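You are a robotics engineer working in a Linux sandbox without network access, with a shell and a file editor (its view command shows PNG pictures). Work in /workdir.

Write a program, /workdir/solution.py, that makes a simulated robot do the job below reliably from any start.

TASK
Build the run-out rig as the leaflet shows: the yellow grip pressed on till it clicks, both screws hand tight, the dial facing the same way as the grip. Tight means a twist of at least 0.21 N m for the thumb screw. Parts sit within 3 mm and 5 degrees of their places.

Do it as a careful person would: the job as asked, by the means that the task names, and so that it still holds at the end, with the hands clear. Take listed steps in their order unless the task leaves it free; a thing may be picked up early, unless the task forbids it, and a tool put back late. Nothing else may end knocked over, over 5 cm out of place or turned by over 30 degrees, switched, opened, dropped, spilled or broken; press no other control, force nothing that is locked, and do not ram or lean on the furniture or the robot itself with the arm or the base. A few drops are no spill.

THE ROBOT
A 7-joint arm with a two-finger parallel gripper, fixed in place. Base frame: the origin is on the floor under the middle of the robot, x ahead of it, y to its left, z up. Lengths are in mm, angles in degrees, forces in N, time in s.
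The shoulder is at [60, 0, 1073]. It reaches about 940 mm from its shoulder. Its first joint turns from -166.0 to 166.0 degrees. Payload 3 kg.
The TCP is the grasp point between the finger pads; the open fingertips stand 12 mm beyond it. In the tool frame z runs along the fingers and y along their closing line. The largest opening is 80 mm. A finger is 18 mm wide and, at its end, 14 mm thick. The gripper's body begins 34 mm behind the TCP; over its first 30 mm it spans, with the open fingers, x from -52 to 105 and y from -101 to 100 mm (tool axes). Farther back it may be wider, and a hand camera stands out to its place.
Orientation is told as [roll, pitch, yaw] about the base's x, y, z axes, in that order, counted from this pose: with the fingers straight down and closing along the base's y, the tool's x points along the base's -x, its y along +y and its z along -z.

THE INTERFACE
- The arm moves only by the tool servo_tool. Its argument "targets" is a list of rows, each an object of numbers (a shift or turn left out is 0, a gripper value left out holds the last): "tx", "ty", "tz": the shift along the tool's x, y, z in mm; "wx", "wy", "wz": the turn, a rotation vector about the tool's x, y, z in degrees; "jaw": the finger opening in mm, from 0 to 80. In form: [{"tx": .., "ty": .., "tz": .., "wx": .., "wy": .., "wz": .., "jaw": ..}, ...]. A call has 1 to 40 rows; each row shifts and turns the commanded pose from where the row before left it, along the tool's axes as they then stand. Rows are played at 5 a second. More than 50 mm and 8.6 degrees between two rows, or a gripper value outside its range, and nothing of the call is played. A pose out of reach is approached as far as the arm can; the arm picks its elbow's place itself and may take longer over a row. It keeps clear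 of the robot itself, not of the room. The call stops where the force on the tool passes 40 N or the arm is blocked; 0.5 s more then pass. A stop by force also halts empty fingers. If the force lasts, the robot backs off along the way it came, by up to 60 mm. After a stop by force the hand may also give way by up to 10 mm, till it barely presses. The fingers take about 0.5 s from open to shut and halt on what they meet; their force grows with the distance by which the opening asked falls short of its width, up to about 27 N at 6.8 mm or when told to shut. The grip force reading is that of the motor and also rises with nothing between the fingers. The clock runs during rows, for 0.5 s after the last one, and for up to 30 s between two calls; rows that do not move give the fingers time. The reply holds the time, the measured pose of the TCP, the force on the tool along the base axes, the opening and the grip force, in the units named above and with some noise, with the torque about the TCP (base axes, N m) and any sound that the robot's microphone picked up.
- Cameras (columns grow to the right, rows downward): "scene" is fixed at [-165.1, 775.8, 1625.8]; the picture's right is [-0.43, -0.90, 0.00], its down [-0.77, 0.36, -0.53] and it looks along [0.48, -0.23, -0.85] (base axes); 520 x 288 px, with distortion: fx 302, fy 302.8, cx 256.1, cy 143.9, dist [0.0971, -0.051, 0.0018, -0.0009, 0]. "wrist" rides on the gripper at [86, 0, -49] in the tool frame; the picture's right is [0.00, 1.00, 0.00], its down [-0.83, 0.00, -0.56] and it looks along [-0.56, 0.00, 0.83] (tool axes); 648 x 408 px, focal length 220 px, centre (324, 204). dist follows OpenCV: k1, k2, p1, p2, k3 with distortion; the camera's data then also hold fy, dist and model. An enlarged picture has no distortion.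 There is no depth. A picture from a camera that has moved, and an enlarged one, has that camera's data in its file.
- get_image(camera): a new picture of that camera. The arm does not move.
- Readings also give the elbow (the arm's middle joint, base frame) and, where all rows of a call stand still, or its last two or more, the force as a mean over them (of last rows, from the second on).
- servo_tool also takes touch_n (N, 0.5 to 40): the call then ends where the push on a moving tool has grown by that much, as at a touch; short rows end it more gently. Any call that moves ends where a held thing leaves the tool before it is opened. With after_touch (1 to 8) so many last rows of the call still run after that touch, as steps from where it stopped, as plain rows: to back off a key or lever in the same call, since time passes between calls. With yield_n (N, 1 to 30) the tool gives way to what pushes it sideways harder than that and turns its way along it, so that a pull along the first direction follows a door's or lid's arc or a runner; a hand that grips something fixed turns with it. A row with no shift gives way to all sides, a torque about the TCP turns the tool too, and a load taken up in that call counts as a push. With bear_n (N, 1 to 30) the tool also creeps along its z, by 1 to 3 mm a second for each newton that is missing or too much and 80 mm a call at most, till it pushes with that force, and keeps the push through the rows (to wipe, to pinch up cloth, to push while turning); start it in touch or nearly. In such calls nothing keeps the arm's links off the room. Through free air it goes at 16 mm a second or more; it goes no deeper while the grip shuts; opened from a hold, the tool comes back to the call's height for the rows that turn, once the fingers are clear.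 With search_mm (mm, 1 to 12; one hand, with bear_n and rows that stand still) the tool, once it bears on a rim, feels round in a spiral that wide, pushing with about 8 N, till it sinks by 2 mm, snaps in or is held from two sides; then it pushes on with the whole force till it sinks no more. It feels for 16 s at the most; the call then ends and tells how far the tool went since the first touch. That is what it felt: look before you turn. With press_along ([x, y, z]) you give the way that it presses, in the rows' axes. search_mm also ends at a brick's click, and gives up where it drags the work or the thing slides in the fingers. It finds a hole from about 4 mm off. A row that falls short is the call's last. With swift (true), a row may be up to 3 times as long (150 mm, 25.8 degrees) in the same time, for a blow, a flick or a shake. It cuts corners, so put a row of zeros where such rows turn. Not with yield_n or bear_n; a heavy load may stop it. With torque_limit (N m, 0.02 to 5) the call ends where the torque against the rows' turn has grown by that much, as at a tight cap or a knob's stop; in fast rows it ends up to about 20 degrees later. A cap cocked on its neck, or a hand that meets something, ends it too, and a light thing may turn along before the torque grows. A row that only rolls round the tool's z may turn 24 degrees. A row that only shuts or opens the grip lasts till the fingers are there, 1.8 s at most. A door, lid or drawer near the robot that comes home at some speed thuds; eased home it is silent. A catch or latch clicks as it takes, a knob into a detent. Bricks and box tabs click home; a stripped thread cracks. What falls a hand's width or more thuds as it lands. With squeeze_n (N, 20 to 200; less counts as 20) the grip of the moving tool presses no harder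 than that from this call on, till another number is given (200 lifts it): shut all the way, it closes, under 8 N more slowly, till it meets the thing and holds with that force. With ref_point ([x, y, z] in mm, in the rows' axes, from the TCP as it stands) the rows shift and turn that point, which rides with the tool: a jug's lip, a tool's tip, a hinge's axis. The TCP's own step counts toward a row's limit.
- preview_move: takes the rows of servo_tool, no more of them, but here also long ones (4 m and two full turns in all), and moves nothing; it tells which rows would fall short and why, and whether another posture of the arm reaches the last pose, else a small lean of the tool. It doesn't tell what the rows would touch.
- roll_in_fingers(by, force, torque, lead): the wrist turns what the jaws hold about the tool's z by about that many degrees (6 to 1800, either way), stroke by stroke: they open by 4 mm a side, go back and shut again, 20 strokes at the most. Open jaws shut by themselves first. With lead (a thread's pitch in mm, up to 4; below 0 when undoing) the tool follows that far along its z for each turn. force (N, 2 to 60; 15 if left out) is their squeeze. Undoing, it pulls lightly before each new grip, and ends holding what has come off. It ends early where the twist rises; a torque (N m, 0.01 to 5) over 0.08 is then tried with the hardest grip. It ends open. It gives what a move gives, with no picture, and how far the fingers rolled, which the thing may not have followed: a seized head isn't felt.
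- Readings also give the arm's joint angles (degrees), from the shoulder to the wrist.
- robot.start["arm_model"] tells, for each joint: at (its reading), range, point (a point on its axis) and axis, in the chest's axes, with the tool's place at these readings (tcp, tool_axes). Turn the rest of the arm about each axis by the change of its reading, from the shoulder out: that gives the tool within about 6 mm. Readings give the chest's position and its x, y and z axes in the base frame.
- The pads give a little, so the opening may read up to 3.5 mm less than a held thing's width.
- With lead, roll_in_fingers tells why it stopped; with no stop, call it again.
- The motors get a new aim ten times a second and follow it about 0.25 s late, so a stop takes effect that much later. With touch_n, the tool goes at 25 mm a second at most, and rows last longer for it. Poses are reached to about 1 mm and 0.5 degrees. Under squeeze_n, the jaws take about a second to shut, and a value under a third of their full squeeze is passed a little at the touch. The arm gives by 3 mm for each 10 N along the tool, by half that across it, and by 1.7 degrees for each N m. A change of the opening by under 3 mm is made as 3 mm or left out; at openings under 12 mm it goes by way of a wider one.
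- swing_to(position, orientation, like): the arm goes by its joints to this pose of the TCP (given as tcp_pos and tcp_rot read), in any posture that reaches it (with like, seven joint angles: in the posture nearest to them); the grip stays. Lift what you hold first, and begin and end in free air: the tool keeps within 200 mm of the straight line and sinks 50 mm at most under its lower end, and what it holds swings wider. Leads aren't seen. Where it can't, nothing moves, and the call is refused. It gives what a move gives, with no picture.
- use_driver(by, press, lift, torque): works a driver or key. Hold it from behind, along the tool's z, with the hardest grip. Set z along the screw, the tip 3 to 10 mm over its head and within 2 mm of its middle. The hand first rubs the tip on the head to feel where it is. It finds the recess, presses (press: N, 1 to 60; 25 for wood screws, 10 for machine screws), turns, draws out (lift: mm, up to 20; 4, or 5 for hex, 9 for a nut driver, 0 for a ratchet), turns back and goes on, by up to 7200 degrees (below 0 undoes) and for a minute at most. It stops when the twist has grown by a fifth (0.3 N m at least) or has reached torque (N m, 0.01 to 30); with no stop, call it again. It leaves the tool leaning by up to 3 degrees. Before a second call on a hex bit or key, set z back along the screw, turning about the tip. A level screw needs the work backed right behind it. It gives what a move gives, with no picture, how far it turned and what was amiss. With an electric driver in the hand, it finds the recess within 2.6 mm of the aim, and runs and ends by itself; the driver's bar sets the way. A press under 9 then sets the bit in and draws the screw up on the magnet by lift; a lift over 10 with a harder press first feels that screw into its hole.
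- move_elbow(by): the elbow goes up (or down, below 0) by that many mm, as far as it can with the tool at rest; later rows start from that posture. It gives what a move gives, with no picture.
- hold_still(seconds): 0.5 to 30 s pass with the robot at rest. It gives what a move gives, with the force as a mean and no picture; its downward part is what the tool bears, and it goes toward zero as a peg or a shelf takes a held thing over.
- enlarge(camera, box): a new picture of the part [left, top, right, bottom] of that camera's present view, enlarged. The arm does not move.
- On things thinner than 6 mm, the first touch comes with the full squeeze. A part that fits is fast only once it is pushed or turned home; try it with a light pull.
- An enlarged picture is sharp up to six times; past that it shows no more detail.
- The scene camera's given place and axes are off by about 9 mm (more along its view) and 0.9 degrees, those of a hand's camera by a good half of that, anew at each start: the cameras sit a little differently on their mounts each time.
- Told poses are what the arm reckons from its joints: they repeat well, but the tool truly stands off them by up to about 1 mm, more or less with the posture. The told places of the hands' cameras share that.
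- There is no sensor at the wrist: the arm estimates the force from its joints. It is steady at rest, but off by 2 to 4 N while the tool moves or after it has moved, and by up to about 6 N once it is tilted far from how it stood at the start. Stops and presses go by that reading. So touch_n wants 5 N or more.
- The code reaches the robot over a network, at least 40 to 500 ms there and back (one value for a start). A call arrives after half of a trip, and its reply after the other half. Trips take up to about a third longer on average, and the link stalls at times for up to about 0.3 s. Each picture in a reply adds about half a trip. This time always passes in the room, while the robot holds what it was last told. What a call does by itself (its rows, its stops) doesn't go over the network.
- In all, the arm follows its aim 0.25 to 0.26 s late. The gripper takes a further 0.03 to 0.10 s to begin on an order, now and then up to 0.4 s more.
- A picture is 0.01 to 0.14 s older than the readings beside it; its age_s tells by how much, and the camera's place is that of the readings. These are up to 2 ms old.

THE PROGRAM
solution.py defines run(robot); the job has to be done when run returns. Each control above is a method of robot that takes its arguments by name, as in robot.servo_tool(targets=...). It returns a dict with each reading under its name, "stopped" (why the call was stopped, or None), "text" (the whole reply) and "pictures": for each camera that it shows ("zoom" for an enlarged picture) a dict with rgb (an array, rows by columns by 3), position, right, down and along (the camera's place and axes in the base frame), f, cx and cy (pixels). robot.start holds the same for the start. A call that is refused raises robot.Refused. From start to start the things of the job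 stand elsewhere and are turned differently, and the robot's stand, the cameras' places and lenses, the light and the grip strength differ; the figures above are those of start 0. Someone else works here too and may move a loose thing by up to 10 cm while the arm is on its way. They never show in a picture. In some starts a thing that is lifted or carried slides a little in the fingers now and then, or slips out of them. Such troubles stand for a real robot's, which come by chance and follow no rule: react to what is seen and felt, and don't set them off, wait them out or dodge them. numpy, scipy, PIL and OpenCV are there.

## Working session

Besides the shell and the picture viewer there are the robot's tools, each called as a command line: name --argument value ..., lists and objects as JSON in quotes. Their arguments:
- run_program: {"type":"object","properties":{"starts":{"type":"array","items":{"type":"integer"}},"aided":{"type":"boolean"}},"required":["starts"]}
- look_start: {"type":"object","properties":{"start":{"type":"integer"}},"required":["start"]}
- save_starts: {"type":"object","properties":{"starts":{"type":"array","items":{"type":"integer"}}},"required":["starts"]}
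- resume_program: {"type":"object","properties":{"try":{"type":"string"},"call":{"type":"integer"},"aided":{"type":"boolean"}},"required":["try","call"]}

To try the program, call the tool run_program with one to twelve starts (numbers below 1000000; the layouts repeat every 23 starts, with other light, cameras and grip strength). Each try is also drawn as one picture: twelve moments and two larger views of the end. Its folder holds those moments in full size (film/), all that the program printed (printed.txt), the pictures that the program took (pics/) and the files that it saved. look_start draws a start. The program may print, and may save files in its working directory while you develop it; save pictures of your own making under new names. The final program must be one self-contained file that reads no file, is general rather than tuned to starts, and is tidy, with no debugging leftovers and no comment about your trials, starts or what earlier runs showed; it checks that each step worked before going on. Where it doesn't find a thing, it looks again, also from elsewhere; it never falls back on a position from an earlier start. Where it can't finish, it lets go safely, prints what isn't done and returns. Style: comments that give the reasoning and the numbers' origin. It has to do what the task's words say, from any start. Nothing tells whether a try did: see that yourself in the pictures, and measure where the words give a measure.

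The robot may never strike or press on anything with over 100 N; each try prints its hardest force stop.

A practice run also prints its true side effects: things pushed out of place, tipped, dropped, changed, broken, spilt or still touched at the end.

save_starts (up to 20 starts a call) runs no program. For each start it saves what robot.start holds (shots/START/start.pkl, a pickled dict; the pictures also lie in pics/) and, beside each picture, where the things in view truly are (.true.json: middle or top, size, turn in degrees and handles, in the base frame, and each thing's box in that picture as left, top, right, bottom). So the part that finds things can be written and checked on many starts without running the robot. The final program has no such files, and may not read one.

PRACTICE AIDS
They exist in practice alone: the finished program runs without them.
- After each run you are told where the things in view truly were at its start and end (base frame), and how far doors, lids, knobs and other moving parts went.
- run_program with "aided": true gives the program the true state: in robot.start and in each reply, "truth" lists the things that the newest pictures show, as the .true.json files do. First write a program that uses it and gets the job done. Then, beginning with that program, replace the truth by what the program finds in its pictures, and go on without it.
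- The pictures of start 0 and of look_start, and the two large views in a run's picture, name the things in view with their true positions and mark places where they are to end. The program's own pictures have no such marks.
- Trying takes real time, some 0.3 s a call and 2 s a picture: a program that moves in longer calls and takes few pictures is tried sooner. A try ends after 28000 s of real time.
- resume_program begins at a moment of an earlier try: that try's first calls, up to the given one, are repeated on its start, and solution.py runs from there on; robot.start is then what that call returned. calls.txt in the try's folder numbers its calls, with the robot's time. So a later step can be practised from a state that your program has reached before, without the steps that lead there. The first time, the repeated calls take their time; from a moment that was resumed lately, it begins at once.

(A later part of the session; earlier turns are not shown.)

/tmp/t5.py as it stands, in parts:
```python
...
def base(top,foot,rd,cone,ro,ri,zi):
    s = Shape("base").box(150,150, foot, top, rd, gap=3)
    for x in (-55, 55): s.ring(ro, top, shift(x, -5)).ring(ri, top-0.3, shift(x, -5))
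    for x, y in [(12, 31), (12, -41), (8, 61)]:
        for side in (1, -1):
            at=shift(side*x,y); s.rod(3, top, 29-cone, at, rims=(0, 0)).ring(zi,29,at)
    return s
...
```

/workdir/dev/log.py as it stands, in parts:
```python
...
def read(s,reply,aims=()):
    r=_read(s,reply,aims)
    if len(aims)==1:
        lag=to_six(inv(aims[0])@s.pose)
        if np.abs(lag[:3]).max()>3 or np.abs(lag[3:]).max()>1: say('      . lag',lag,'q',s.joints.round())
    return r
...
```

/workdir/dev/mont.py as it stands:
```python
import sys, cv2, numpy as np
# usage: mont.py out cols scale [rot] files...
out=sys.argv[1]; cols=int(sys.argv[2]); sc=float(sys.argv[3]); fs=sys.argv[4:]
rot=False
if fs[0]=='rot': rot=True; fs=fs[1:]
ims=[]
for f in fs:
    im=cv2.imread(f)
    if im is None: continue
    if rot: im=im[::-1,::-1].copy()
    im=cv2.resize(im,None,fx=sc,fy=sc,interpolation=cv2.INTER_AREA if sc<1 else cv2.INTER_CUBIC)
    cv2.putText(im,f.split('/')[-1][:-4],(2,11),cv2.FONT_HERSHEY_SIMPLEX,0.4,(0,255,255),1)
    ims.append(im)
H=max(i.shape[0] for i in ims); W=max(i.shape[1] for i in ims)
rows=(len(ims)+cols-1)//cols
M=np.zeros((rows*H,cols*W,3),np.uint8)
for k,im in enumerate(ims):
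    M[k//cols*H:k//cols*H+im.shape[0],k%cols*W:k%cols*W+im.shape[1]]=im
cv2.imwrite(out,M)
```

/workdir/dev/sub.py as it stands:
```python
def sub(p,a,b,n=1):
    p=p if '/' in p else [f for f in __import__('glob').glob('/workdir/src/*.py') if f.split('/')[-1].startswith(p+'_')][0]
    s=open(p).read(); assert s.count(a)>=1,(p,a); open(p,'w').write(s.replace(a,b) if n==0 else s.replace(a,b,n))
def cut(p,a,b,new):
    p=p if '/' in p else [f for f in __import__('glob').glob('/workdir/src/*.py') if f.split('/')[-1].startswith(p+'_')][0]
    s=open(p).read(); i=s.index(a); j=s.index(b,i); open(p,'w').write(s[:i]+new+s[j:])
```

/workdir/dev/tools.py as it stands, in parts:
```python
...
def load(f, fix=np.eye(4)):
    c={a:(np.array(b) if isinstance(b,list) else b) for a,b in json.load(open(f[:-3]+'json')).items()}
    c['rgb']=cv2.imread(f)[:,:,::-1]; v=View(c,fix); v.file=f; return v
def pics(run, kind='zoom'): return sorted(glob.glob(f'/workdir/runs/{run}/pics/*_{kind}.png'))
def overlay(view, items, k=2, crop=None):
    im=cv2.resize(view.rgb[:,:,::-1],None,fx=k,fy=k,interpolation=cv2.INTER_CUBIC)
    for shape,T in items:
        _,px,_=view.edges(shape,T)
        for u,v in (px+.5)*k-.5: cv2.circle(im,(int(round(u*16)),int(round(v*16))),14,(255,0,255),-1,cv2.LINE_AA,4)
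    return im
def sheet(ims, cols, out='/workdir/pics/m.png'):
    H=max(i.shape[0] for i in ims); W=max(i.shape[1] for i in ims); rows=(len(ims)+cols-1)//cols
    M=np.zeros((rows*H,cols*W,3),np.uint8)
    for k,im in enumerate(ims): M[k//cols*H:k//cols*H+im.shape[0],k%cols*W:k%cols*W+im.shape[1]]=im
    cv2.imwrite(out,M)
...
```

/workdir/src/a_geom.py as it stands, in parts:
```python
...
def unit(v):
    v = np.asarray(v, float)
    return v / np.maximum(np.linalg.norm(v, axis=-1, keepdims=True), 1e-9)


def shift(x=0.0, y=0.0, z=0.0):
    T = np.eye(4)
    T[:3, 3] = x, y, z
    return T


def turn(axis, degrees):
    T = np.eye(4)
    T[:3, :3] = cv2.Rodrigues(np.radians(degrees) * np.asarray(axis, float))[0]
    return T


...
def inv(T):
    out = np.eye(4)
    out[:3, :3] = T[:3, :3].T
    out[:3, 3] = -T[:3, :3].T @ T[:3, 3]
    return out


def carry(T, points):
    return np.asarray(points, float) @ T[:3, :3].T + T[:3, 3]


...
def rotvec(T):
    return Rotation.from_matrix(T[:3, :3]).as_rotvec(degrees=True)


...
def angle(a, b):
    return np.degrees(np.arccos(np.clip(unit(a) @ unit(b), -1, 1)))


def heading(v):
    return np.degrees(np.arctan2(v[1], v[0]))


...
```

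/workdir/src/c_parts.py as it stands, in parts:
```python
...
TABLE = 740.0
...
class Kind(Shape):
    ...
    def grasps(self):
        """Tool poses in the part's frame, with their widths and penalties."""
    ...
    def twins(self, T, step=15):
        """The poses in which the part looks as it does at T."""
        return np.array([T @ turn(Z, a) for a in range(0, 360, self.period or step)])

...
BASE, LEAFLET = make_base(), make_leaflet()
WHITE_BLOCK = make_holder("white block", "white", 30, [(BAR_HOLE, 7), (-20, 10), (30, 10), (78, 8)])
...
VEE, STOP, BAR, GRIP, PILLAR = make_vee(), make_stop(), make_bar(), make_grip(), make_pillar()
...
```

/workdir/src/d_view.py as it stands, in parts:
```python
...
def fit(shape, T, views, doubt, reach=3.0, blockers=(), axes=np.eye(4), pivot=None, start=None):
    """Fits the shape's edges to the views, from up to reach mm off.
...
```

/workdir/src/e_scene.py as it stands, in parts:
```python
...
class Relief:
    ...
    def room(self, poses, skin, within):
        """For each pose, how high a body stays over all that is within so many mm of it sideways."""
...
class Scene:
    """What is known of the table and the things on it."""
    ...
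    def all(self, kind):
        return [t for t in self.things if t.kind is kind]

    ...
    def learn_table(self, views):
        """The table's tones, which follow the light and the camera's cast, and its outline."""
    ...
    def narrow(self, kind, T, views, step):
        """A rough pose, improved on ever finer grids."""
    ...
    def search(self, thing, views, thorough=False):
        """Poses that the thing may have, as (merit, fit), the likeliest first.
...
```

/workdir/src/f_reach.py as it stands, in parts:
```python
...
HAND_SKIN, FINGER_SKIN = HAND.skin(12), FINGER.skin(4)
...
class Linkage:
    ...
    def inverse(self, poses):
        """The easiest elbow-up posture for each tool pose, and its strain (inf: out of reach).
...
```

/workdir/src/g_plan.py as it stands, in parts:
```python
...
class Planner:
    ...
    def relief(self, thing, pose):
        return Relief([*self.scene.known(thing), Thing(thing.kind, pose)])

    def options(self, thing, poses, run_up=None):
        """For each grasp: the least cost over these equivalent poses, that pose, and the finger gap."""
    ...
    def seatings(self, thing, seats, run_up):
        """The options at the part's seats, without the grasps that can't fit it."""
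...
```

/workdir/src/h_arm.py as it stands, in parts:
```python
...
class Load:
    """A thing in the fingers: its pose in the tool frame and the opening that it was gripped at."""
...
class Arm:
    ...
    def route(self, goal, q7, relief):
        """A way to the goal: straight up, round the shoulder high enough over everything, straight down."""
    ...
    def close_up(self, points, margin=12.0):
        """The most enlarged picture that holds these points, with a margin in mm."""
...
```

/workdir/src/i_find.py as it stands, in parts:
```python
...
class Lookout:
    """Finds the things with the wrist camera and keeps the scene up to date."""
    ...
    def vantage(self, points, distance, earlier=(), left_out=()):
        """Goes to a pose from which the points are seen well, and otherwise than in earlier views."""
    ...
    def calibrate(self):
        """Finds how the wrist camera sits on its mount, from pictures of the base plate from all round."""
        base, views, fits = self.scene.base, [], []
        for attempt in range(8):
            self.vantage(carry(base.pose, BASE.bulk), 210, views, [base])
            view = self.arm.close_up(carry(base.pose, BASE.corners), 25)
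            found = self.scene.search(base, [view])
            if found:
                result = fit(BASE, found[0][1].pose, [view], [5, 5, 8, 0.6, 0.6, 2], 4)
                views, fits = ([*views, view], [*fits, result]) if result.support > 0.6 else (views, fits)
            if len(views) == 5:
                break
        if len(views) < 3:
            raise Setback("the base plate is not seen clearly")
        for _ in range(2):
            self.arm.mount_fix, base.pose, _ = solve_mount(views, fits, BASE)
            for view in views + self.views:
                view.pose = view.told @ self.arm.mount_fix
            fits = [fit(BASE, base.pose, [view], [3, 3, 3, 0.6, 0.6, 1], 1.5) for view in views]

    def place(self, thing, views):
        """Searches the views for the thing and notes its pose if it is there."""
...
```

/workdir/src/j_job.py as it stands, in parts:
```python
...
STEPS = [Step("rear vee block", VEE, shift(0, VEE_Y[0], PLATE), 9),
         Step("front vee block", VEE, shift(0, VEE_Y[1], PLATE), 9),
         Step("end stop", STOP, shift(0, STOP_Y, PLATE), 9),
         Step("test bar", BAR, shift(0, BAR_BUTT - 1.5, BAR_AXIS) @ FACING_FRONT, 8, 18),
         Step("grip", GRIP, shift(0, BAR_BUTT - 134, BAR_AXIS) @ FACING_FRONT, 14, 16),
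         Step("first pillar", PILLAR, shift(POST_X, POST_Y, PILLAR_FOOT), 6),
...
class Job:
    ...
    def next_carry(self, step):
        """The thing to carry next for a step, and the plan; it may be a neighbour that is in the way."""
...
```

View /workdir/pics/m.png

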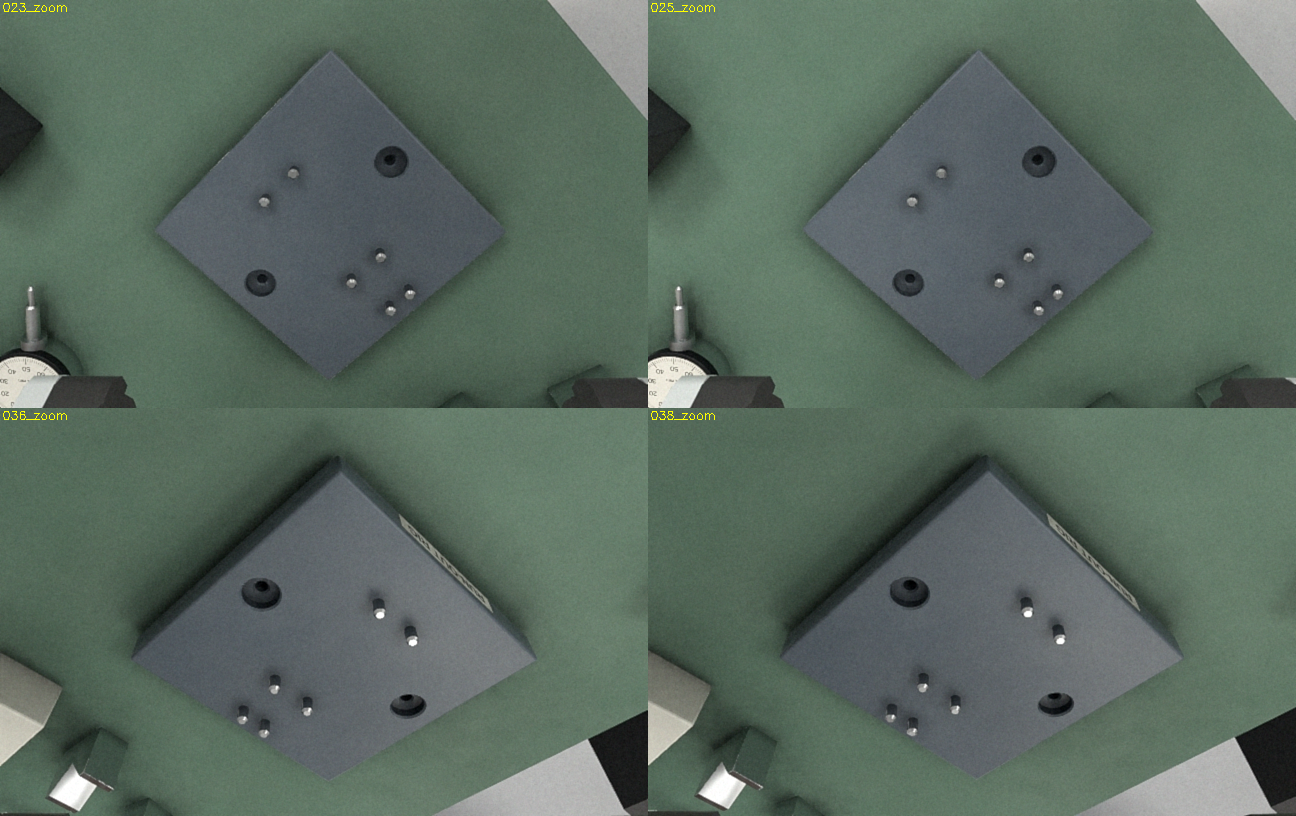

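```bash
cd /workdir; cat > /tmp/c13.py <<'E'
exec(open('/workdir/dev/tools.py').read())
P=pics('023_start13'); V=[load(f) for f in P]; sc=Scene(); sc.learn_table(V[:8])
class A: pass
lk=Lookout(None,sc)
for t in sc.things[:4]: lk.place(t,V[:8]); print(t.kind.name,t.middle,heading(t.pose[:3,0]))
ims=[]
for v in V[8],V[9],V[13]:
    found=sc.search(sc.base,[v])
    for m,f in found[:4]: print(' ',round(m,2),round(f.support,2),f.count,f.pose[:3,3],round(heading(f.pose[:3,0])))
    r=fit(BASE, found[0][1].pose, [v], [5, 5, 8, 0.6, 0.6, 2], 4); print('->',r.support,r.pose[:3,3],rotvec(r.pose)); ims.append(overlay(v,[(BASE,r.pose)],1))
sheet(ims,2)
E
OMP_NUM_THREADS=1 python3 /tmp/c13.py
```

```text
leaflet [794.12 203.13 870.44] -91.4695396016795
base [422.08 257.87 759.25] 0.3013354972576955
white block [532.9  491.92 759.73] 89.73169083298052
black block [536.06  -6.95 758.04] 90.25847695861998
  1.12 0.57 719 [422.23 254.33 742.35] 0
  1.06 0.52 708 [422.5  249.08 740.49] -179
  1.0 0.47 718 [424.37 254.19 740.12] 90
  1.0 0.45 720 [424.39 254.24 740.66] -90
-> 0.5865349 [422.24 254.28 743.68] [ 0.03 -0.    0.19]
  1.11 0.57 718 [422.13 254.35 742.19] 0
  1.02 0.48 708 [424.16 248.32 739.57] -180
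  1.0 0.46 718 [422.11 254.25 740.37] 90
  0.91 0.37 670 [422.33 255.21 740.04] -91
-> 0.5710938 [422.1  254.28 742.86] [0.18 0.22 0.14]
  1.07 0.56 711 [422.09 245.06 741.18] 0
  1.07 0.56 711 [422.09 245.06 741.18] 0
  0.94 0.46 715 [421.83 240.67 739.75] -180
  0.94 0.46 715 [421.83 240.67 739.75] -180
-> 0.5713677 [422.99 243.86 743.67] [-0.77  0.01  0.29]
```

View /workdir/pics/m.png

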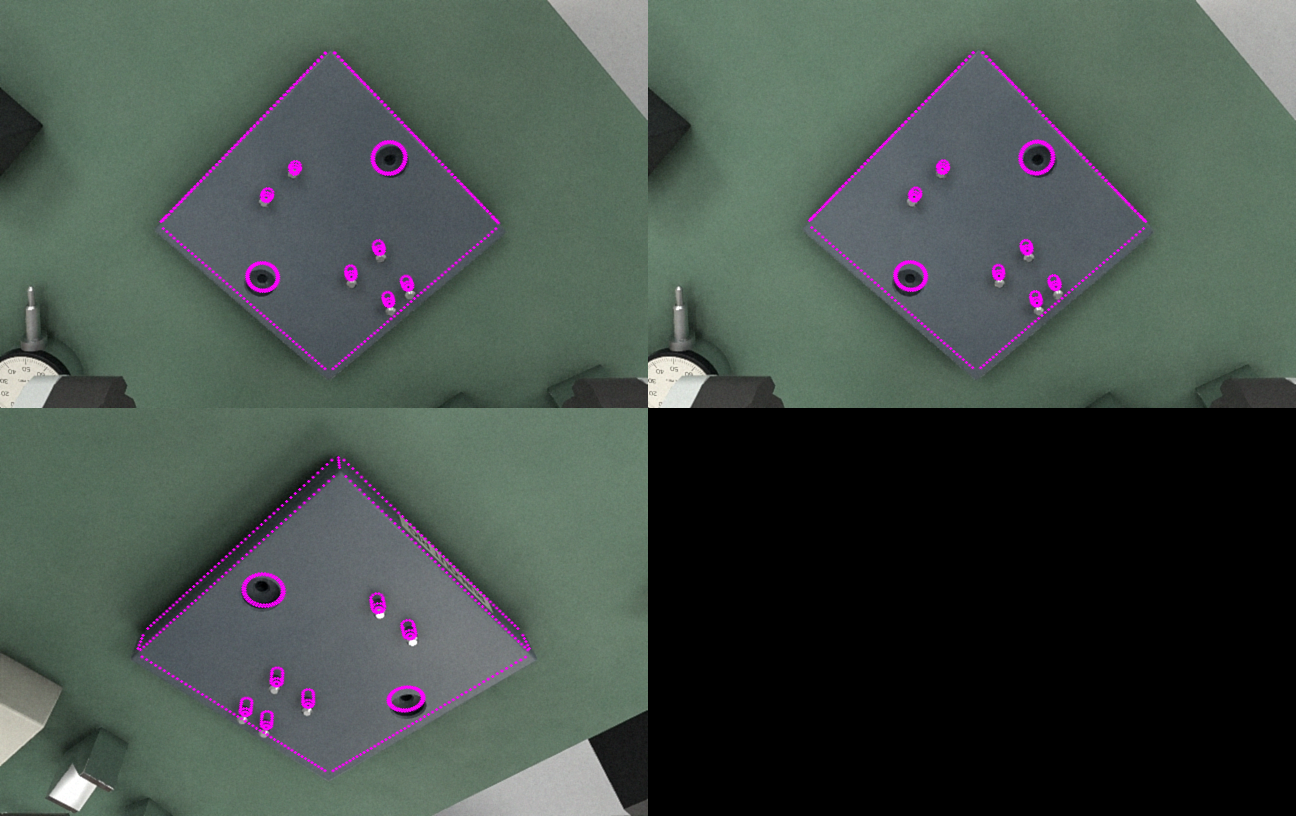

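```bash
cd /workdir; cat > /tmp/e.py <<'E'
exec(open('dev/sub.py').read())
cut('i','        base, views, fits = self.scene.base, [], []','        if len(views) < 3:','''        base, tried, views, fits = self.scene.base, [], [], []
        while len(views) < 5 and len(tried) < 8:
            self.vantage(carry(base.pose, BASE.bulk), 210, tried, [base])
            view = self.arm.close_up(carry(base.pose, BASE.corners), 25)
            tried.append(view)
            # Till then the plate may seem too near or too far by more than one fit bridges.
            ray = unit(base.middle - view.eye)
            results = [fit(BASE, shift(*depth * ray) @ found.pose, [view], [5, 5, 8, 0.6, 0.6, 2], 4)
                       for _, found in self.scene.search(base, [view])[:4] for depth in (0, -8, 8, -16, 16)]
            best = max(results, key=lambda f: f.support, default=None)
            if best and best.support > 0.66:
                views, fits = [*views, view], [*fits, best]
''')
E
python3 /tmp/e.py; cat >> /tmp/c13.py <<'E'
for view in V[8],V[9],V[13]:
    ray = unit(sc.base.middle - view.eye)
    results = [fit(BASE, shift(*depth * ray) @ found.pose, [view], [5, 5, 8, 0.6, 0.6, 2], 4) for _, found in sc.search(sc.base, [view])[:4] for depth in (0, -8, 8, -16, 16)]
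    print([(round(float(r.support),2),round(r.pose[2,3]),round(heading(r.pose[:3,0]))) for r in results])
E
OMP_NUM_THREADS=1 python3 /tmp/c13.py | tail -3
cat > /tmp/r1.py <<'E'
exec(open('/workdir/dev/tools.py').read())
for run,n,p in(('022_start1',1,0),('022_start7',7,0)):
    class R: start=pickle.load(open(f'/workdir/shots/{n}/start.pkl','rb')); Refused=Exception
    job=Job(R); sc=job.scene; arm=job.arm
    d=pickle.load(open(f'/workdir/runs/{run}/t03.pkl','rb')); sc.tones=d['tones']; sc.outline=d['outline']
    for t,(p,s) in zip(sc.things,d['things']): t.pose,t.seat=p,s
    bar,plan=job.next_carry(STEPS[3]); tool=bar.pose@plan.grasp
    print('block',sc.all(WHITE_BLOCK)[0].middle,heading(sc.all(WHITE_BLOCK)[0].pose[:3,0]),'bar',bar.pose[:3,3],'tool z',tool[:3,2],'x',tool[:3,0])
    arm.aim=arm.pose=shift(z=45)@tool; arm.joints=arm.linkage.inverse(arm.aim[None])[0][0]; arm.load=Load(bar,inv(plan.grasp),12); bar.pose=None; arm.width=12
    goal=shift(z=50)@plan.goal@plan.grasp; relief=job.look.relief(); q=arm.linkage.inverse(goal[None])[0][0]; print(arm.joints,q)
    r=arm.route(goal,q[6],relief); Q,S=arm.linkage.inverse(r)
    for T,q,s in zip(r,Q,S): print(T[:3,3],carry(T@arm.load.pose,[0,0,0]),carry(T@arm.load.pose,[0,0,148]),relief.room(T[None],HAND_SKIN,10),q.round(),round(s,1))
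E
OMP_NUM_THREADS=1 python3 /tmp/r1.py
```

```text
[(0.59, 744, 0), (0.63, 747, 0), (0.58, 743, 0), (0.56, 760, 0), (0.46, 733, -1), (0.51, 740, -180), (0.52, 746, -180), (0.5, 737, -179), (0.48, 760, -180), (0.53, 722, -180), (0.47, 743, 90), (0.58, 753, 90), (0.46, 737, 90), (0.48, 752, 90), (0.34, 726, 91), (0.48, 744, -90), (0.48, 747, -90), (0.45, 741, -90), (0.47, 753, -90), (0.3, 727, -90)]
[(0.57, 743, 0), (0.58, 744, 0), (0.57, 743, 0), (0.61, 759, 0), (0.49, 739, -1), (0.54, 746, -180), (0.63, 753, -180), (0.47, 733, -180), (0.63, 753, -180), (0.45, 722, -180), (0.46, 741, 90), (0.46, 744, 90), (0.45, 740, 90), (0.44, 760, 90), (0.45, 732, 90), (0.48, 742, -90), (0.46, 742, -90), (0.47, 741, -90), (0.45, 759, -90), (0.39, 729, -91)]
[(0.57, 744, 0), (0.58, 743, 0), (0.57, 743, 0), (0.55, 759, 0), (0.38, 732, 0), (0.57, 744, 0), (0.58, 743, 0), (0.57, 743, 0), (0.55, 759, 0), (0.38, 732, 0), (0.46, 740, -180), (0.44, 744, 180), (0.45, 734, -180), (0.43, 757, -180), (0.37, 726, 180), (0.46, 740, -180), (0.44, 744, 180), (0.45, 734, -180), (0.43, 757, -180), (0.37, 726, 180)]
block [245.06 553.91 754.74] -39.60444782664381 bar [188.63 602.04 743.64] tool z [ 0.73 -0.6  -0.31] x [ 0.23 -0.2   0.95]
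[ 94.35  61.83  -1.29  65.57 -46.58 108.8  -38.  ] [  46.24   39.46   -1.42   94.02    2.09   64.53 -178.  ]
[188.3  601.81 859.82] [188.63 602.04 795.82] [187.87 601.5  943.82] [79.82] [ 94.  61.  -0.  66. -47. 109. -38.] 0.1
[203.9  598.47 859.41] [197.76 596.19 795.74] [211.96 601.47 942.97] [78.46] [ 91.  59.   0.  68. -46. 107. -43.] 0.1
[219.41 594.73 858.67] [206.84 590.22 796.08] [235.9  600.66 940.82] [56.73] [ 89.  58.   1.  69. -45. 105. -48.] 0.1
[234.82 590.59 857.93] [215.98 584.11 797.11] [259.56 599.1  937.75] [58.89] [ 86.  56.   3.  71. -44. 104. -53.] 0.1
[250.13 586.05 856.79] [225.25 577.83 798.39] [282.77 596.85 933.43] [61.26] [ 82.  55.   4.  72. -43. 102. -58.] 0.1
[265.31 581.12 854.96] [234.76 571.33 799.58] [305.42 593.95 927.64] [63.51] [ 79.  54.   6.  73. -42. 100. -63.] 0.1
[280.37 575.78 852.52] [244.56 564.59 800.67] [327.38 590.48 920.56] [65.68] [ 86.  53.  -8.  76. -31.  93. -73.] 0.1
[295.29 570.06 849.53] [254.71 557.54 801.65] [348.56 586.5  912.36] [64.31] [ 83.  51.  -6.  77. -31.  92. -78.] 0.1
[310.07 563.96 846.73] [265.26 550.15 803.17] [368.87 582.08 903.91] [60.72] [ 79.  50.  -3.  78. -30.  90. -83.] 0.1
[324.68 557.47 845.99] [276.24 542.36 806.99] [388.26 577.29 897.19] [60.42] [ 74.  49.   0.  79. -31.  88. -88.] 0.1
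[339.12 550.6  845.26] [287.65 534.15 810.96] [406.68 572.19 890.27] [57.18] [ 69.  48.   4.  81. -31.  87. -93.] 0.1
[353.39 543.35 844.52] [299.51 525.47 814.98] [424.11 566.83 883.29] [52.77] [  75.   47.   -7.   83.  -22.   82. -103.] 0.1
[367.47 535.74 843.78] [311.79 516.29 818.93] [440.55 561.28 876.39] [53.14] [  70.   46.   -3.   84.  -22.   81. -108.] 0.0
[381.35 527.76 843.04] [324.47 506.59 822.73] [456.   555.56 869.71] [53.95] [  64.   45.    1.   85.  -23.   80. -113.] 0.0
[395.02 519.43 842.31] [337.52 496.36 826.27] [470.5  549.7  863.35] [57.22] [  59.   44.    5.   86.  -23.   78. -118.] 0.1
[408.48 510.74 841.57] [350.88 485.61 829.46] [484.08 543.72 857.46] [60.17] [  63.   43.   -3.   87.  -15.   75. -128.] 0.0
[421.71 501.7  840.83] [364.5  474.34 832.22] [496.81 537.61 852.13] [79.51] [  57.   42.    2.   88.  -16.   74. -133.] 0.0
[434.71 492.31 840.09] [378.32 462.57 834.48] [508.72 531.35 847.46] [67.95] [  61.   42.   -6.   90.   -9.   71. -143.] 0.0
[447.46 482.59 839.35] [392.28 450.34 836.16] [519.9  524.93 843.54] [57.53] [  55.   41.   -1.   91.  -10.   70. -148.] 0.0
[459.97 472.54 838.62] [406.31 437.69 837.23] [530.39 518.29 840.44] [55.16] [  48.   41.    5.   91.  -11.   69. -153.] 0.0
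[472.21 462.17 837.88] [420.34 424.68 837.64] [540.29 511.38 838.2 ] [53.87] [  51.   40.   -2.   92.   -4.   67. -163.] 0.0
[484.18 451.48 837.14] [434.31 411.36 837.37] [549.63 504.13 836.85] [60.12] [  44.   40.    4.   93.   -5.   66. -168.] 0.0
[495.87 440.48 836.4 ] [448.17 397.82 836.4 ] [558.49 496.47 836.4 ] [69.02] [  46.   39.   -1.   94.    2.   65. -178.] 0.0
block [267.53 707.3  755.73] -34.85590203210983 bar [206.92 750.94 745.72] tool z [-0.83  0.31 -0.46] x [-0.43  0.15  0.89]
[64.93 63.45  1.82 61.26 63.72 77.03 57.  ] [ 83.53  21.9  -35.58 137.96 -65.08   1.63  97.  ]
[211.59 748.77 859.62] [206.92 750.94 797.34] [206.02 750.19 945.34] [62.43] [66. 63.  0. 62. 65. 78. 57.] 0.3
[226.57 732.68 859.6 ] [227.47 737.5  797.31] [213.39 730.53 944.48] [65.89] [63. 57.  4. 70. 60. 71. 52.] 0.2
[240.88 716.31 859.02] [247.4  723.49 797.3 ] [220.08 710.98 942.21] [69.15] [62. 53.  5. 77. 59. 66. 47.] 0.2
[254.49 699.68 858.44] [266.62 708.93 797.84] [226.19 691.57 939.16] [72.85] [62. 49.  3. 83. 59. 62. 42.] 0.2
[267.43 682.81 857.84] [285.03 693.84 798.91] [231.85 672.3  935.34] [76.93] [64. 45. -0. 88. 59. 59. 37.] 0.2
[279.67 665.73 856.68] [302.58 678.27 799.92] [237.14 653.16 930.27] [80.84] [67. 42. -4. 93. 61. 55. 32.] 0.2
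[291.22 648.47 854.99] [319.19 662.27 800.84] [242.15 634.14 924.04] [92.32] [55. 40. 10. 99. 50. 45. 32.] 0.2
[302.07 631.03 852.8 ] [334.8  645.88 801.68] [246.96 615.23 916.78] [91.19] [ 59.  37.   5. 103.  53.  42.  27.] 0.2
[312.23 613.46 850.16] [349.36 629.16 802.42] [251.63 596.39 908.62] [85.92] [ 64.  34.  -1. 107.  55.  39.  22.] 0.2
[321.69 595.76 847.76] [362.84 612.16 803.69] [256.2  577.6  900.32] [68.68] [ 57.  32.   7. 111.  49.  31.  22.] 0.2
[330.46 577.97 847.17] [375.2  594.95 807.  ] [260.73 558.84 893.58] [70.78] [ 64.  30.  -0. 115.  52.  28.  17.] 0.2
[338.53 560.1  846.59] [386.43 577.57 810.48] [265.21 540.06 886.66] [73.76] [ 60.  29.   4. 119.  47.  22.  17.] 0.1
[345.9  542.18 846.01] [396.52 560.09 814.05] [269.68 521.26 879.67] [45.2] [ 59.  27.   4. 122.  43.  17.  17.] 0.1
[352.59 524.24 845.43] [405.48 542.55 817.66] [274.1  502.39 872.71] [46.68] [ 55.  26.   8. 127.  33.  11.  22.] 0.1
[358.59 506.29 844.85] [413.32 525.02 821.23] [278.47 483.45 865.87] [48.46] [ 51.  24.   9. 131.  18.   6.  32.] 0.0
[363.9  488.36 844.26] [420.05 507.54 824.71] [282.75 464.42 859.24] [51.11] [ 54.  23.   4. 135.   4.   2.  42.] 0.0
[368.53 470.47 843.68] [425.73 490.15 828.03] [286.9  445.3  852.92] [59.62] [ 62.  22.  -6. 137.  -9.   0.  52.] 0.0
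[372.49 452.64 843.1 ] [430.37 472.89 831.14] [290.86 426.1  846.99] [64.07] [ 76.  22. -21. 140. -10.  -2.  52.] 0.1
[375.77 434.89 842.52] [434.04 455.78 834.  ] [294.58 406.82 841.51] [68.25] [ 70.  21. -21. 137. -59.   2.  92.] 0.3
[378.4  417.25 841.93] [436.78 438.86 836.55] [297.98 387.49 836.55] [69.17] [ 84.  22. -36. 138. -65.   2.  97.] 0.6
```

```bash
cd /workdir; for s in 1 7; do grep -h 'X \|next_carry\| grip w' runs/023_start$s/log.txt | cut -c1-230 | head -24; done; cat runs/022_start7/printed.txt | head -20; ls runs/022_start7/*.jpg | tr '\n' ' '
```

```text
[27]   next_carry test bar test bar cost 2.0 final True w 12 rel 30.0 tilts 63 27 goal [448.1 397.8 786.4] cpu 0.6
[29] X before [('tes', [187.0, 603.0, 818.0], -39.0, 0), ('pil', [245.0, 555.0, 755.0], -39.0, 0)]
[39]   grip w 11.5 of 12 gap 9.0 [-0.4 -0.4 -0.2  0.3 -0.2 -0. ] cpu 0.0
[41] X gripped [('tes', [187.0, 603.0, 818.0], -39.0, 0), ('pil', [245.0, 555.0, 755.0], -39.0, 0)]
[44] X up 45 [ 0.   0.  45.2] [0. 0. 0.] [-0.6 -0.3 -0.7] [('tes', [187.0, 603.0, 863.0], -39.0, 0), ('pil', [245.0, 555.0, 755.0], -39.0, 0)]
[49] X down None [-0.3 -0.4  0. ] [('tes', [186.0, 602.0, 818.0], -39.0, 0), ('pil', [245.0, 555.0, 755.0], -39.0, 0)]
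[52]   next_carry test bar test bar cost 1.9 final True w 12 rel 30.0 tilts 63 27 goal [448.1 397.8 786.4] cpu 0.6
[54] X before [('tes', [186.0, 602.0, 818.0], -39.0, 0), ('pil', [245.0, 555.0, 755.0], -39.0, 0)]
[63]   grip w 11.5 of 12 gap 9.0 [ 0.2  0.3 -0.2  0.1 -0.2  0. ] cpu 0.0
[65] X gripped [('tes', [186.0, 603.0, 818.0], -39.0, 0), ('pil', [244.0, 555.0, 755.0], -39.0, 0)]
[68] X up 4 [-0.1 -0.3  3.3] [0.1 0.  0. ] [-0.2  0.8 -2.1] [('tes', [186.0, 603.0, 821.0], -39.0, 0), ('pil', [244.0, 555.0, 755.0], -39.0, 0)]
[71] X up 8 [-0.6 -0.4  7. ] [0.1 0.  0. ] [ 0.2  1.7 -2.6] [('tes', [186.0, 603.0, 823.0], -36.0, 0), ('pil', [244.0, 555.0, 755.0], -39.0, 0)]
[74] X up 12 [-0.4 -0.3 11.8] [0.1 0.  0. ] [ 0.2  0.3 -1.2] [('tes', [186.0, 603.0, 828.0], -36.0, 0), ('pil', [244.0, 555.0, 755.0], -39.0, 0)]
[77] X up 16 [-0.3 -0.7 15.5] [ 0.1 -0.1  0.1] [ 0.8  0.6 -2.9] [('tes', [186.0, 603.0, 832.0], -36.0, 0), ('pil', [244.0, 555.0, 755.0], -39.0, 0)]
[80] X up 20 [-0.7 -0.7 18.9] [0.1 0.  0. ] [-0.8 -1.3 -2.8] [('tes', [186.0, 603.0, 836.0], -36.0, 0), ('pil', [244.0, 555.0, 755.0], -39.0, 0)]
[83] X up 25 [-0.5 -0.6 24.1] [0.1 0.  0. ] [-2.1 -0.4 -3.6] [('tes', [186.0, 603.0, 841.0], -36.0, 0), ('pil', [244.0, 555.0, 755.0], -39.0, 0)]
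[86] X up 30 [ 0.4 -0.9 29.6] [ 0.1 -0.1  0. ] [-2.   0.7 -1. ] [('tes', [186.0, 602.0, 846.0], -36.0, 0), ('pil', [244.0, 555.0, 755.0], -39.0, 0)]
[89] X up 45 [ 0.  -1.  44.2] [0.1 0.  0. ] [ 1.  -0.3 -0.6] [('tes', [186.0, 602.0, 861.0], -36.0, 0), ('pil', [244.0, 555.0, 755.0], -39.0, 0)]
[94] X down None [ 0.1 -0.4  1.3] [('tes', [186.0, 603.0, 818.0], -36.0, 0), ('pil', [244.0, 555.0, 755.0], -39.0, 0)]
[97]   next_carry test bar test bar cost 1.9 final True w 12 rel 30.0 tilts 63 27 goal [448.1 397.8 786.4] cpu 0.6
[99] X before [('tes', [187.0, 603.0, 818.0], -36.0, 0), ('pil', [244.0, 555.0, 755.0], -39.0, 0)]
[108]   grip w 11.5 of 12 gap 9.0 [ 0.  -0.4 -0.5  0.4 -0.1 -0.2] cpu 0.0
[110] X gripped [('tes', [187.0, 603.0, 818.0], -36.0, 0), ('pil', [244.0, 555.0, 755.0], -39.0, 0)]
[113] X up 45 [ 0.   0.2 45.5] [0. 0. 0.] [ 0.   1.1 -1. ] [('tes', [187.0, 603.0, 863.0], -36.0, 0), ('pil', [244.0, 555.0, 755.0], -40.0, 0)]
[26]   next_carry test bar test bar cost 2.7 final True w 12 rel 30.0 tilts 63 27 goal [436.8 438.8 786.6] cpu 0.7
[28] X before [('tes', [206.0, 751.0, 818.0], -35.0, 0), ('pil', [268.0, 708.0, 755.0], -35.0, 0)]
[38]   grip w 11.5 of 12 gap 9.0 [ 0.2 -0.4 -0.2  0.1 -0.2  0.2] cpu 0.0
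[40] X gripped [('tes', [206.0, 751.0, 818.0], -35.0, 0), ('pil', [268.0, 708.0, 755.0], -35.0, 0)]
[43] X up 45 [ 0.   0.6 44.7] [ 0.1 -0.   0. ] [ 0.  -0.5 -3. ] [('tes', [206.0, 752.0, 863.0], -35.0, 0), ('pil', [268.0, 708.0, 755.0], -35.0, 0)]
[48] X down None [0.  0.5 0.4] [('tes', [206.0, 751.0, 818.0], -35.0, 0), ('pil', [268.0, 708.0, 755.0], -35.0, 0)]
[51]   next_carry test bar test bar cost 2.7 final True w 12 rel 30.0 tilts 63 27 goal [436.8 438.8 786.6] cpu 0.6
[53] X before [('tes', [206.0, 752.0, 818.0], -35.0, 0), ('pil', [268.0, 708.0, 755.0], -35.0, 0)]
[62]   grip w 11.5 of 12 gap 9.0 [-0.1  0.1  0.1  0.   0.3 -0.1] cpu 0.0
[64] X gripped [('tes', [206.0, 752.0, 818.0], -35.0, 0), ('pil', [268.0, 708.0, 755.0], -35.0, 0)]
[67] X up 4 [-0.1  0.1  4.1] [0.  0.  0.1] [ 0.8  4.2 -2.7] [('tes', [206.0, 752.0, 822.0], -35.0, 0), ('pil', [268.0, 708.0, 755.0], -35.0, 0)]
[70] X up 8 [ 0.  -0.1  8. ] [0.  0.  0.1] [ 1.1  3.5 -1.1] [('tes', [207.0, 752.0, 826.0], -35.0, 0), ('pil', [268.0, 708.0, 755.0], -35.0, 0)]
[73] X up 12 [ 0.1  0.  12.6] [0. 0. 0.] [ 1.7  4.5 -2.1] [('tes', [207.0, 752.0, 830.0], -35.0, 0), ('pil', [268.0, 708.0, 755.0], -35.0, 0)]
[76] X up 16 [ 0.1 -0.1 16.2] [0. 0. 0.] [ 2.6  5.  -0.8] [('tes', [207.0, 752.0, 834.0], -35.0, 0), ('pil', [268.0, 708.0, 755.0], -35.0, 0)]
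[79] X up 20 [ 0.3  0.  20. ] [0.  0.  0.1] [ 1.8  3.6 -2.4] [('tes', [207.0, 752.0, 838.0], -35.0, 0), ('pil', [268.0, 708.0, 755.0], -35.0, 0)]
[82] X up 25 [ 0.5  0.2 25.1] [ 0.  0. -0.] [ 0.9  2.8 -2.1] [('tes', [207.0, 752.0, 843.0], -35.0, 0), ('pil', [268.0, 708.0, 755.0], -35.0, 0)]
[85] X up 30 [-0.3  0.4 30.2] [0.  0.  0.1] [ 0.2  4.7 -3.1] [('tes', [206.0, 752.0, 848.0], -35.0, 0), ('pil', [268.0, 708.0, 755.0], -35.0, 0)]
[88] X up 45 [ 0.1 -0.6 45.5] [0. 0. 0.] [ 2.7  4.4 -2.2] [('tes', [207.0, 751.0, 863.0], -35.0, 0), ('pil', [268.0, 708.0, 755.0], -35.0, 0)]
[93] X down None [0.6 0.3 0.1] [('tes', [207.0, 752.0, 818.0], -35.0, 0), ('pil', [268.0, 708.0, 755.0], -36.0, 0)]
[96]   next_carry test bar test bar cost 2.6 final True w 12 rel 30.0 tilts 63 27 goal [436.8 438.8 786.6] cpu 0.6
[98] X before [('tes', [207.0, 752.0, 818.0], -35.0, 0), ('pil', [268.0, 708.0, 755.0], -36.0, 0)]
[107]   grip w 11.5 of 12 gap 9.0 [ 0.3  0.2  0.2 -0.   0.3  0. ] cpu 0.0
[109] X gripped [('tes', [207.0, 752.0, 818.0], -35.0, 0), ('pil', [268.0, 708.0, 755.0], -36.0, 0)]
[112] X up 45 [-0.5  0.2 44.8] [-0. -0.  0.] [ 0.2  4.1 -2.5] [('tes', [206.0, 752.0, 863.0], -35.0, 0), ('pil', [268.0, 708.0, 755.0], -35.0, 0)]
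Setback in fitting the test bar: the test bar has shifted too far in the fingers.
Setback in fitting the test bar: no grasp reaches the test bar.
Setback in fitting the test bar: no grasp reaches the test bar.
Setback in fitting the test bar: no grasp reaches the test bar.
Setback in fitting the test bar: no grasp reaches the test bar.
Setback in fitting the test bar: no grasp reaches the test bar.
Not done: fitting the test bar, fitting the grip, laying the bar at its stop, fitting the first pillar, fitting the second pillar, fitting the bridge, fitting the first screw, fitting the second screw, tightening the first screw, tightening the second screw, fitting the bush, fitting the dial, turning the dial to the front.
runs/022_start7/o029.jpg runs/022_start7/o038.jpg runs/022_start7/o039.jpg runs/022_start7/o050.jpg runs/022_start7/o053.jpg runs/022_start7/o062.jpg runs/022_start7/o063.jpg runs/022_start7/o074.jpg runs/022_start7/o077.jpg runs/022_start7/o086.jpg runs/022_start7/o087.jpg runs/022_start7/o098.jpg runs/022_start7/o101.jpg runs/022_start7/o111.jpg runs/022_start7/o112.jpg runs/022_start7/o121.jpg runs/022_start7/o130.jpg runs/022_start7/o139.jpg runs/022_start7/o148.jpg runs/022_start7/o157.jpg runs/022_start7/o166.jpg runs/022_start7/o175.jpg runs/022_start7/o178.jpg 
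```

```bash
cd /workdir; python3 dev/mont.py pics/m.png 2 1 runs/022_start7/o101.jpg runs/022_start7/o111.jpg runs/022_start7/o112.jpg runs/022_start1/o106.jpg
```

```text
(no output)
```

View /workdir/pics/m.png

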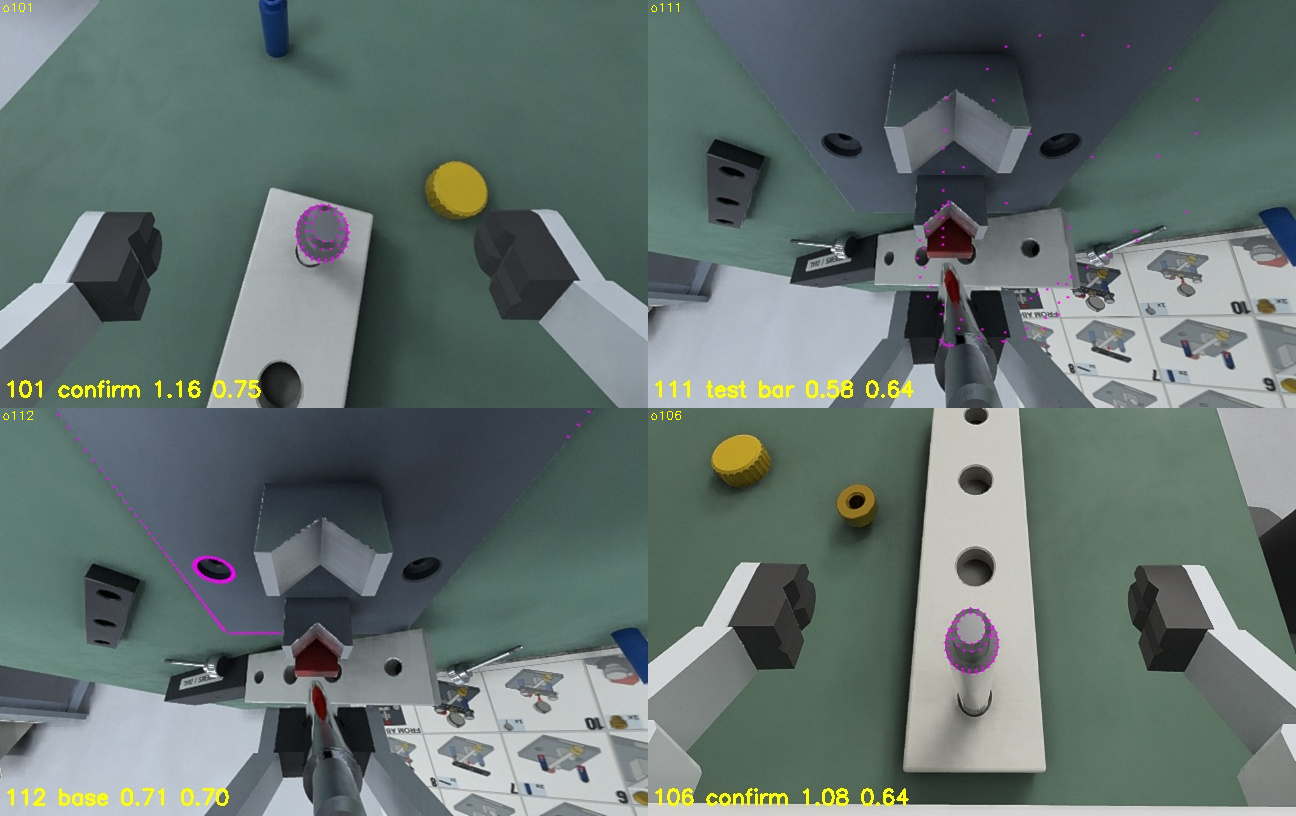

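```bash
cd /workdir; cat > /tmp/c13.py <<'E'
exec(open('/workdir/dev/tools.py').read())
import time
P=pics('023_start13'); V=[load(f) for f in P]; sc=Scene(); sc.learn_table(V[:8])
lk=Lookout(None,sc)
for t in sc.things[:4]: lk.place(t,V[:8])
ims=[]
for view in V[8],V[9],V[13],V[14]:
    t0=time.time(); out=[]
    for dz in (0,-8,8,-16,16):
        T=sc.narrow(BASE,shift(z=dz)@sc.base.pose@shift(z=TABLE-sc.base.pose[2,3]),[view],10)
        for a in (0,90,180,270):
            out.append(fit(BASE,T@turn(Z,a),[view],[5,5,8,.6,.6,2],4))
    print([(round(float(r.support),2),round(r.pose[2,3]),round(heading(r.pose[:3,0]))) for r in out],time.time()-t0)
    r=max(out,key=lambda f:f.support); ims.append(overlay(view,[(BASE,r.pose)],1))
sheet(ims,2)
E
OMP_NUM_THREADS=1 python3 /tmp/c13.py
cat > /tmp/s0.py <<'E'
exec(open('/workdir/dev/tools.py').read())
class R: start=pickle.load(open(f'/workdir/shots/0/start.pkl','rb')); Refused=Exception
job=Job(R); sc=job.scene; arm=job.arm
d=pickle.load(open(f'/workdir/runs/022_start0/t03.pkl','rb')); sc.tones=d['tones']; sc.outline=d['outline']
for t,(p,s) in zip(sc.things,d['things']): t.pose,t.seat=p,s; print(t.kind.name,t.middle,round(heading(p[:3,0])))
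bar=sc.all(BAR)[0]; pl=job.planner
st=pl.options(bar,BAR.twins(bar.pose)); g=pl.seatings(bar,[(sc.base.pose@STEPS[3].seat,0)],None)
G=BAR.grasps[0]
for k in range(len(G)):
    if np.isfinite(st[0][k]) or (np.isfinite(g[0][k]) and k<200 and k%5==0): print(k,round(angle(G[k][:3,2],-Z)),G[k][:3,0].round(1),G[k][:3,3],round(st[0][k],1),round(g[0][k],1))
E
OMP_NUM_THREADS=1 python3 /tmp/s0.py | head -90
```

```text
[(0.84, 753, 0), (0.53, 752, 90), (0.52, 751, -180), (0.52, 751, -90), (0.53, 735, 0), (0.41, 734, 90), (0.49, 732, -180), (0.46, 733, -90), (0.85, 753, 0), (0.58, 753, 90), (0.59, 753, -180), (0.57, 753, -90), (0.45, 727, 0), (0.45, 723, 90), (0.49, 722, -180), (0.44, 724, -90), (0.85, 753, 0), (0.58, 753, 90), (0.59, 753, -180), (0.57, 753, -90)] 0.9548263549804688
[(0.85, 753, 0), (0.52, 752, 90), (0.51, 751, -180), (0.48, 751, -90), (0.47, 736, 0), (0.41, 739, 90), (0.48, 737, -180), (0.43, 739, -90), (0.86, 753, 0), (0.58, 753, 90), (0.57, 753, -180), (0.54, 753, -90), (0.49, 730, 0), (0.42, 729, 90), (0.46, 729, -180), (0.41, 729, -90), (0.86, 753, 0), (0.58, 753, 90), (0.57, 753, -180), (0.54, 753, -90)] 0.9525198936462402
[(0.6, 746, 0), (0.46, 742, 90), (0.43, 742, -180), (0.42, 745, -90), (0.47, 734, 0), (0.42, 735, 90), (0.41, 732, 180), (0.39, 733, -90), (0.83, 752, 0), (0.52, 752, 90), (0.52, 752, -180), (0.55, 752, -90), (0.38, 726, 0), (0.37, 727, 90), (0.36, 726, 180), (0.34, 726, -90), (0.83, 752, 0), (0.52, 752, 90), (0.52, 752, -180), (0.55, 752, -90)] 0.9732613563537598
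[(0.57, 745, 0), (0.44, 742, 90), (0.44, 741, -180), (0.42, 741, -90), (0.49, 736, 0), (0.39, 732, 90), (0.42, 732, 180), (0.38, 735, -90), (0.83, 752, 0), (0.55, 752, 90), (0.52, 752, -180), (0.56, 752, -90), (0.35, 725, 0), (0.39, 728, 90), (0.34, 724, -179), (0.35, 724, -89), (0.83, 752, 0), (0.55, 752, 90), (0.52, 752, -180), (0.5, 755, -90)] 0.9573023319244385
leaflet [583.81 825.84 874.15] -49
base [478.61 577.99 753.85] 156
white block [338.06 820.85 755.48] -46
black block [638.13 404.56 760.94] -45
bridge [551.94 293.14 746.07] 136
dial [415.75 366.2  749.08] 79
end stop [453.59 522.35 778.35] -24
grip [342.64 687.94 749.02] 3
bush [306.89 428.25 750.89] -6
pillar [135.47 516.42 769.1 ] 0
pillar [284.79 463.06 770.34] 0
test bar [286.04 875.72 818.57] -46
vee block [465.9  549.71 775.85] -24
vee block [495.43 615.38 775.85] -24
thumb screw [584.17 386.54 749.71] 136
thumb screw [676.75 506.19 749.87] -143
26 45 [-0.7  0.   0.7] [ 2.83  0.   66.83] 2.8 inf
27 45 [-0.7  0.   0.7] [ 4.95  0.   68.95] 2.6 inf
28 45 [-0.7  0.   0.7] [ 5.66  0.   64.  ] 2.6 inf
31 54 [-0.6  0.   0.8] [ 3.24  0.   66.35] 3.7 inf
32 54 [-0.6  0.   0.8] [ 5.66  0.   68.11] 2.8 inf
33 54 [-0.6  0.   0.8] [ 5.59  0.   63.12] 3.6 inf
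34 54 [-0.6  0.   0.8] [ 0.88  0.   69.59] 3.2 inf
37 63 [-0.5  0.   0.9] [ 6.24  0.   67.18] 4.2 inf
40 72 [-0.3  0.   1. ] [ 0.  0. 64.] inf 0.8
42 72 [-0.3  0.   1. ] [ 6.66  0.   66.16] 5.7 1.0
45 81 [-0.2  0.   1. ] [ 0.  0. 64.] inf 0.1
50 90 [-0.  0.  1.] [ 0.  0. 64.] inf 0.1
55 99 [0.2 0.  1. ] [ 0.  0. 64.] inf 0.2
60 108 [0.3 0.  1. ] [ 0.  0. 64.] inf 0.3
65 117 [0.5 0.  0.9] [ 0.  0. 64.] inf 1.9
130 126 [ 0.6  0.  -0.8] [ 0.  0. 64.] inf 2.9
135 117 [ 0.5  0.  -0.9] [ 0.  0. 64.] inf 1.7
140 108 [ 0.3  0.  -1. ] [ 0.  0. 64.] inf 0.1
145 99 [ 0.2  0.  -1. ] [ 0.  0. 64.] inf 0.0
150 90 [ 0.  0. -1.] [ 0.  0. 64.] inf 0.0
155 81 [-0.2  0.  -1. ] [ 0.  0. 64.] inf 0.1
160 72 [-0.3  0.  -1. ] [ 0.  0. 64.] inf 0.8
172 54 [-0.6  0.  -0.8] [-5.66  0.   68.11] 2.8 inf
174 54 [-0.6  0.  -0.8] [-5.59  0.   63.12] 3.5 inf
226 45 [-0.7  0.   0.7] [ 2.83  0.   74.83] 2.6 inf
227 45 [-0.7  0.   0.7] [ 4.95  0.   76.95] 2.4 inf
228 45 [-0.7  0.   0.7] [ 5.66  0.   72.  ] 2.4 inf
230 54 [-0.6  0.   0.8] [ 0.  0. 72.] 3.2 inf
231 54 [-0.6  0.   0.8] [ 3.24  0.   74.35] 2.8 inf
232 54 [-0.6  0.   0.8] [ 5.66  0.   76.11] 2.6 inf
233 54 [-0.6  0.   0.8] [ 5.59  0.   71.12] 2.7 inf
234 54 [-0.6  0.   0.8] [ 0.88  0.   77.59] 2.9 inf
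236 63 [-0.5  0.   0.9] [ 3.56  0.   73.82] 4.4 inf
237 63 [-0.5  0.   0.9] [ 6.24  0.   75.18] 3.6 inf
238 63 [-0.5  0.   0.9] [ 5.38  0.   70.25] 4.1 inf
239 63 [-0.5  0.   0.9] [ 1.75  0.   77.38] 5.3 inf
242 72 [-0.3  0.   1. ] [ 6.66  0.   74.16] 3.6 inf
366 63 [-0.5  0.  -0.9] [-3.56  0.   73.82] 5.5 inf
367 63 [-0.5  0.  -0.9] [-6.24  0.   75.18] 3.6 inf
368 63 [-0.5  0.  -0.9] [-1.75  0.   77.38] 5.4 inf
369 63 [-0.5  0.  -0.9] [-5.38  0.   70.25] 5.5 inf
371 54 [-0.6  0.  -0.8] [-3.24  0.   74.35] 2.8 inf
372 54 [-0.6  0.  -0.8] [-5.66  0.   76.11] 2.6 inf
374 54 [-0.6  0.  -0.8] [-5.59  0.   71.12] 2.7 inf
432 54 [-0.6  0.   0.8] [ 5.66  0.   58.11] 4.1 inf
433 54 [-0.6  0.   0.8] [ 5.59  0.   53.12] 5.2 inf
572 54 [-0.6  0.  -0.8] [-5.66  0.   58.11] 4.1 inf
574 54 [-0.6  0.  -0.8] [-5.59  0.   53.12] 5.0 inf
```

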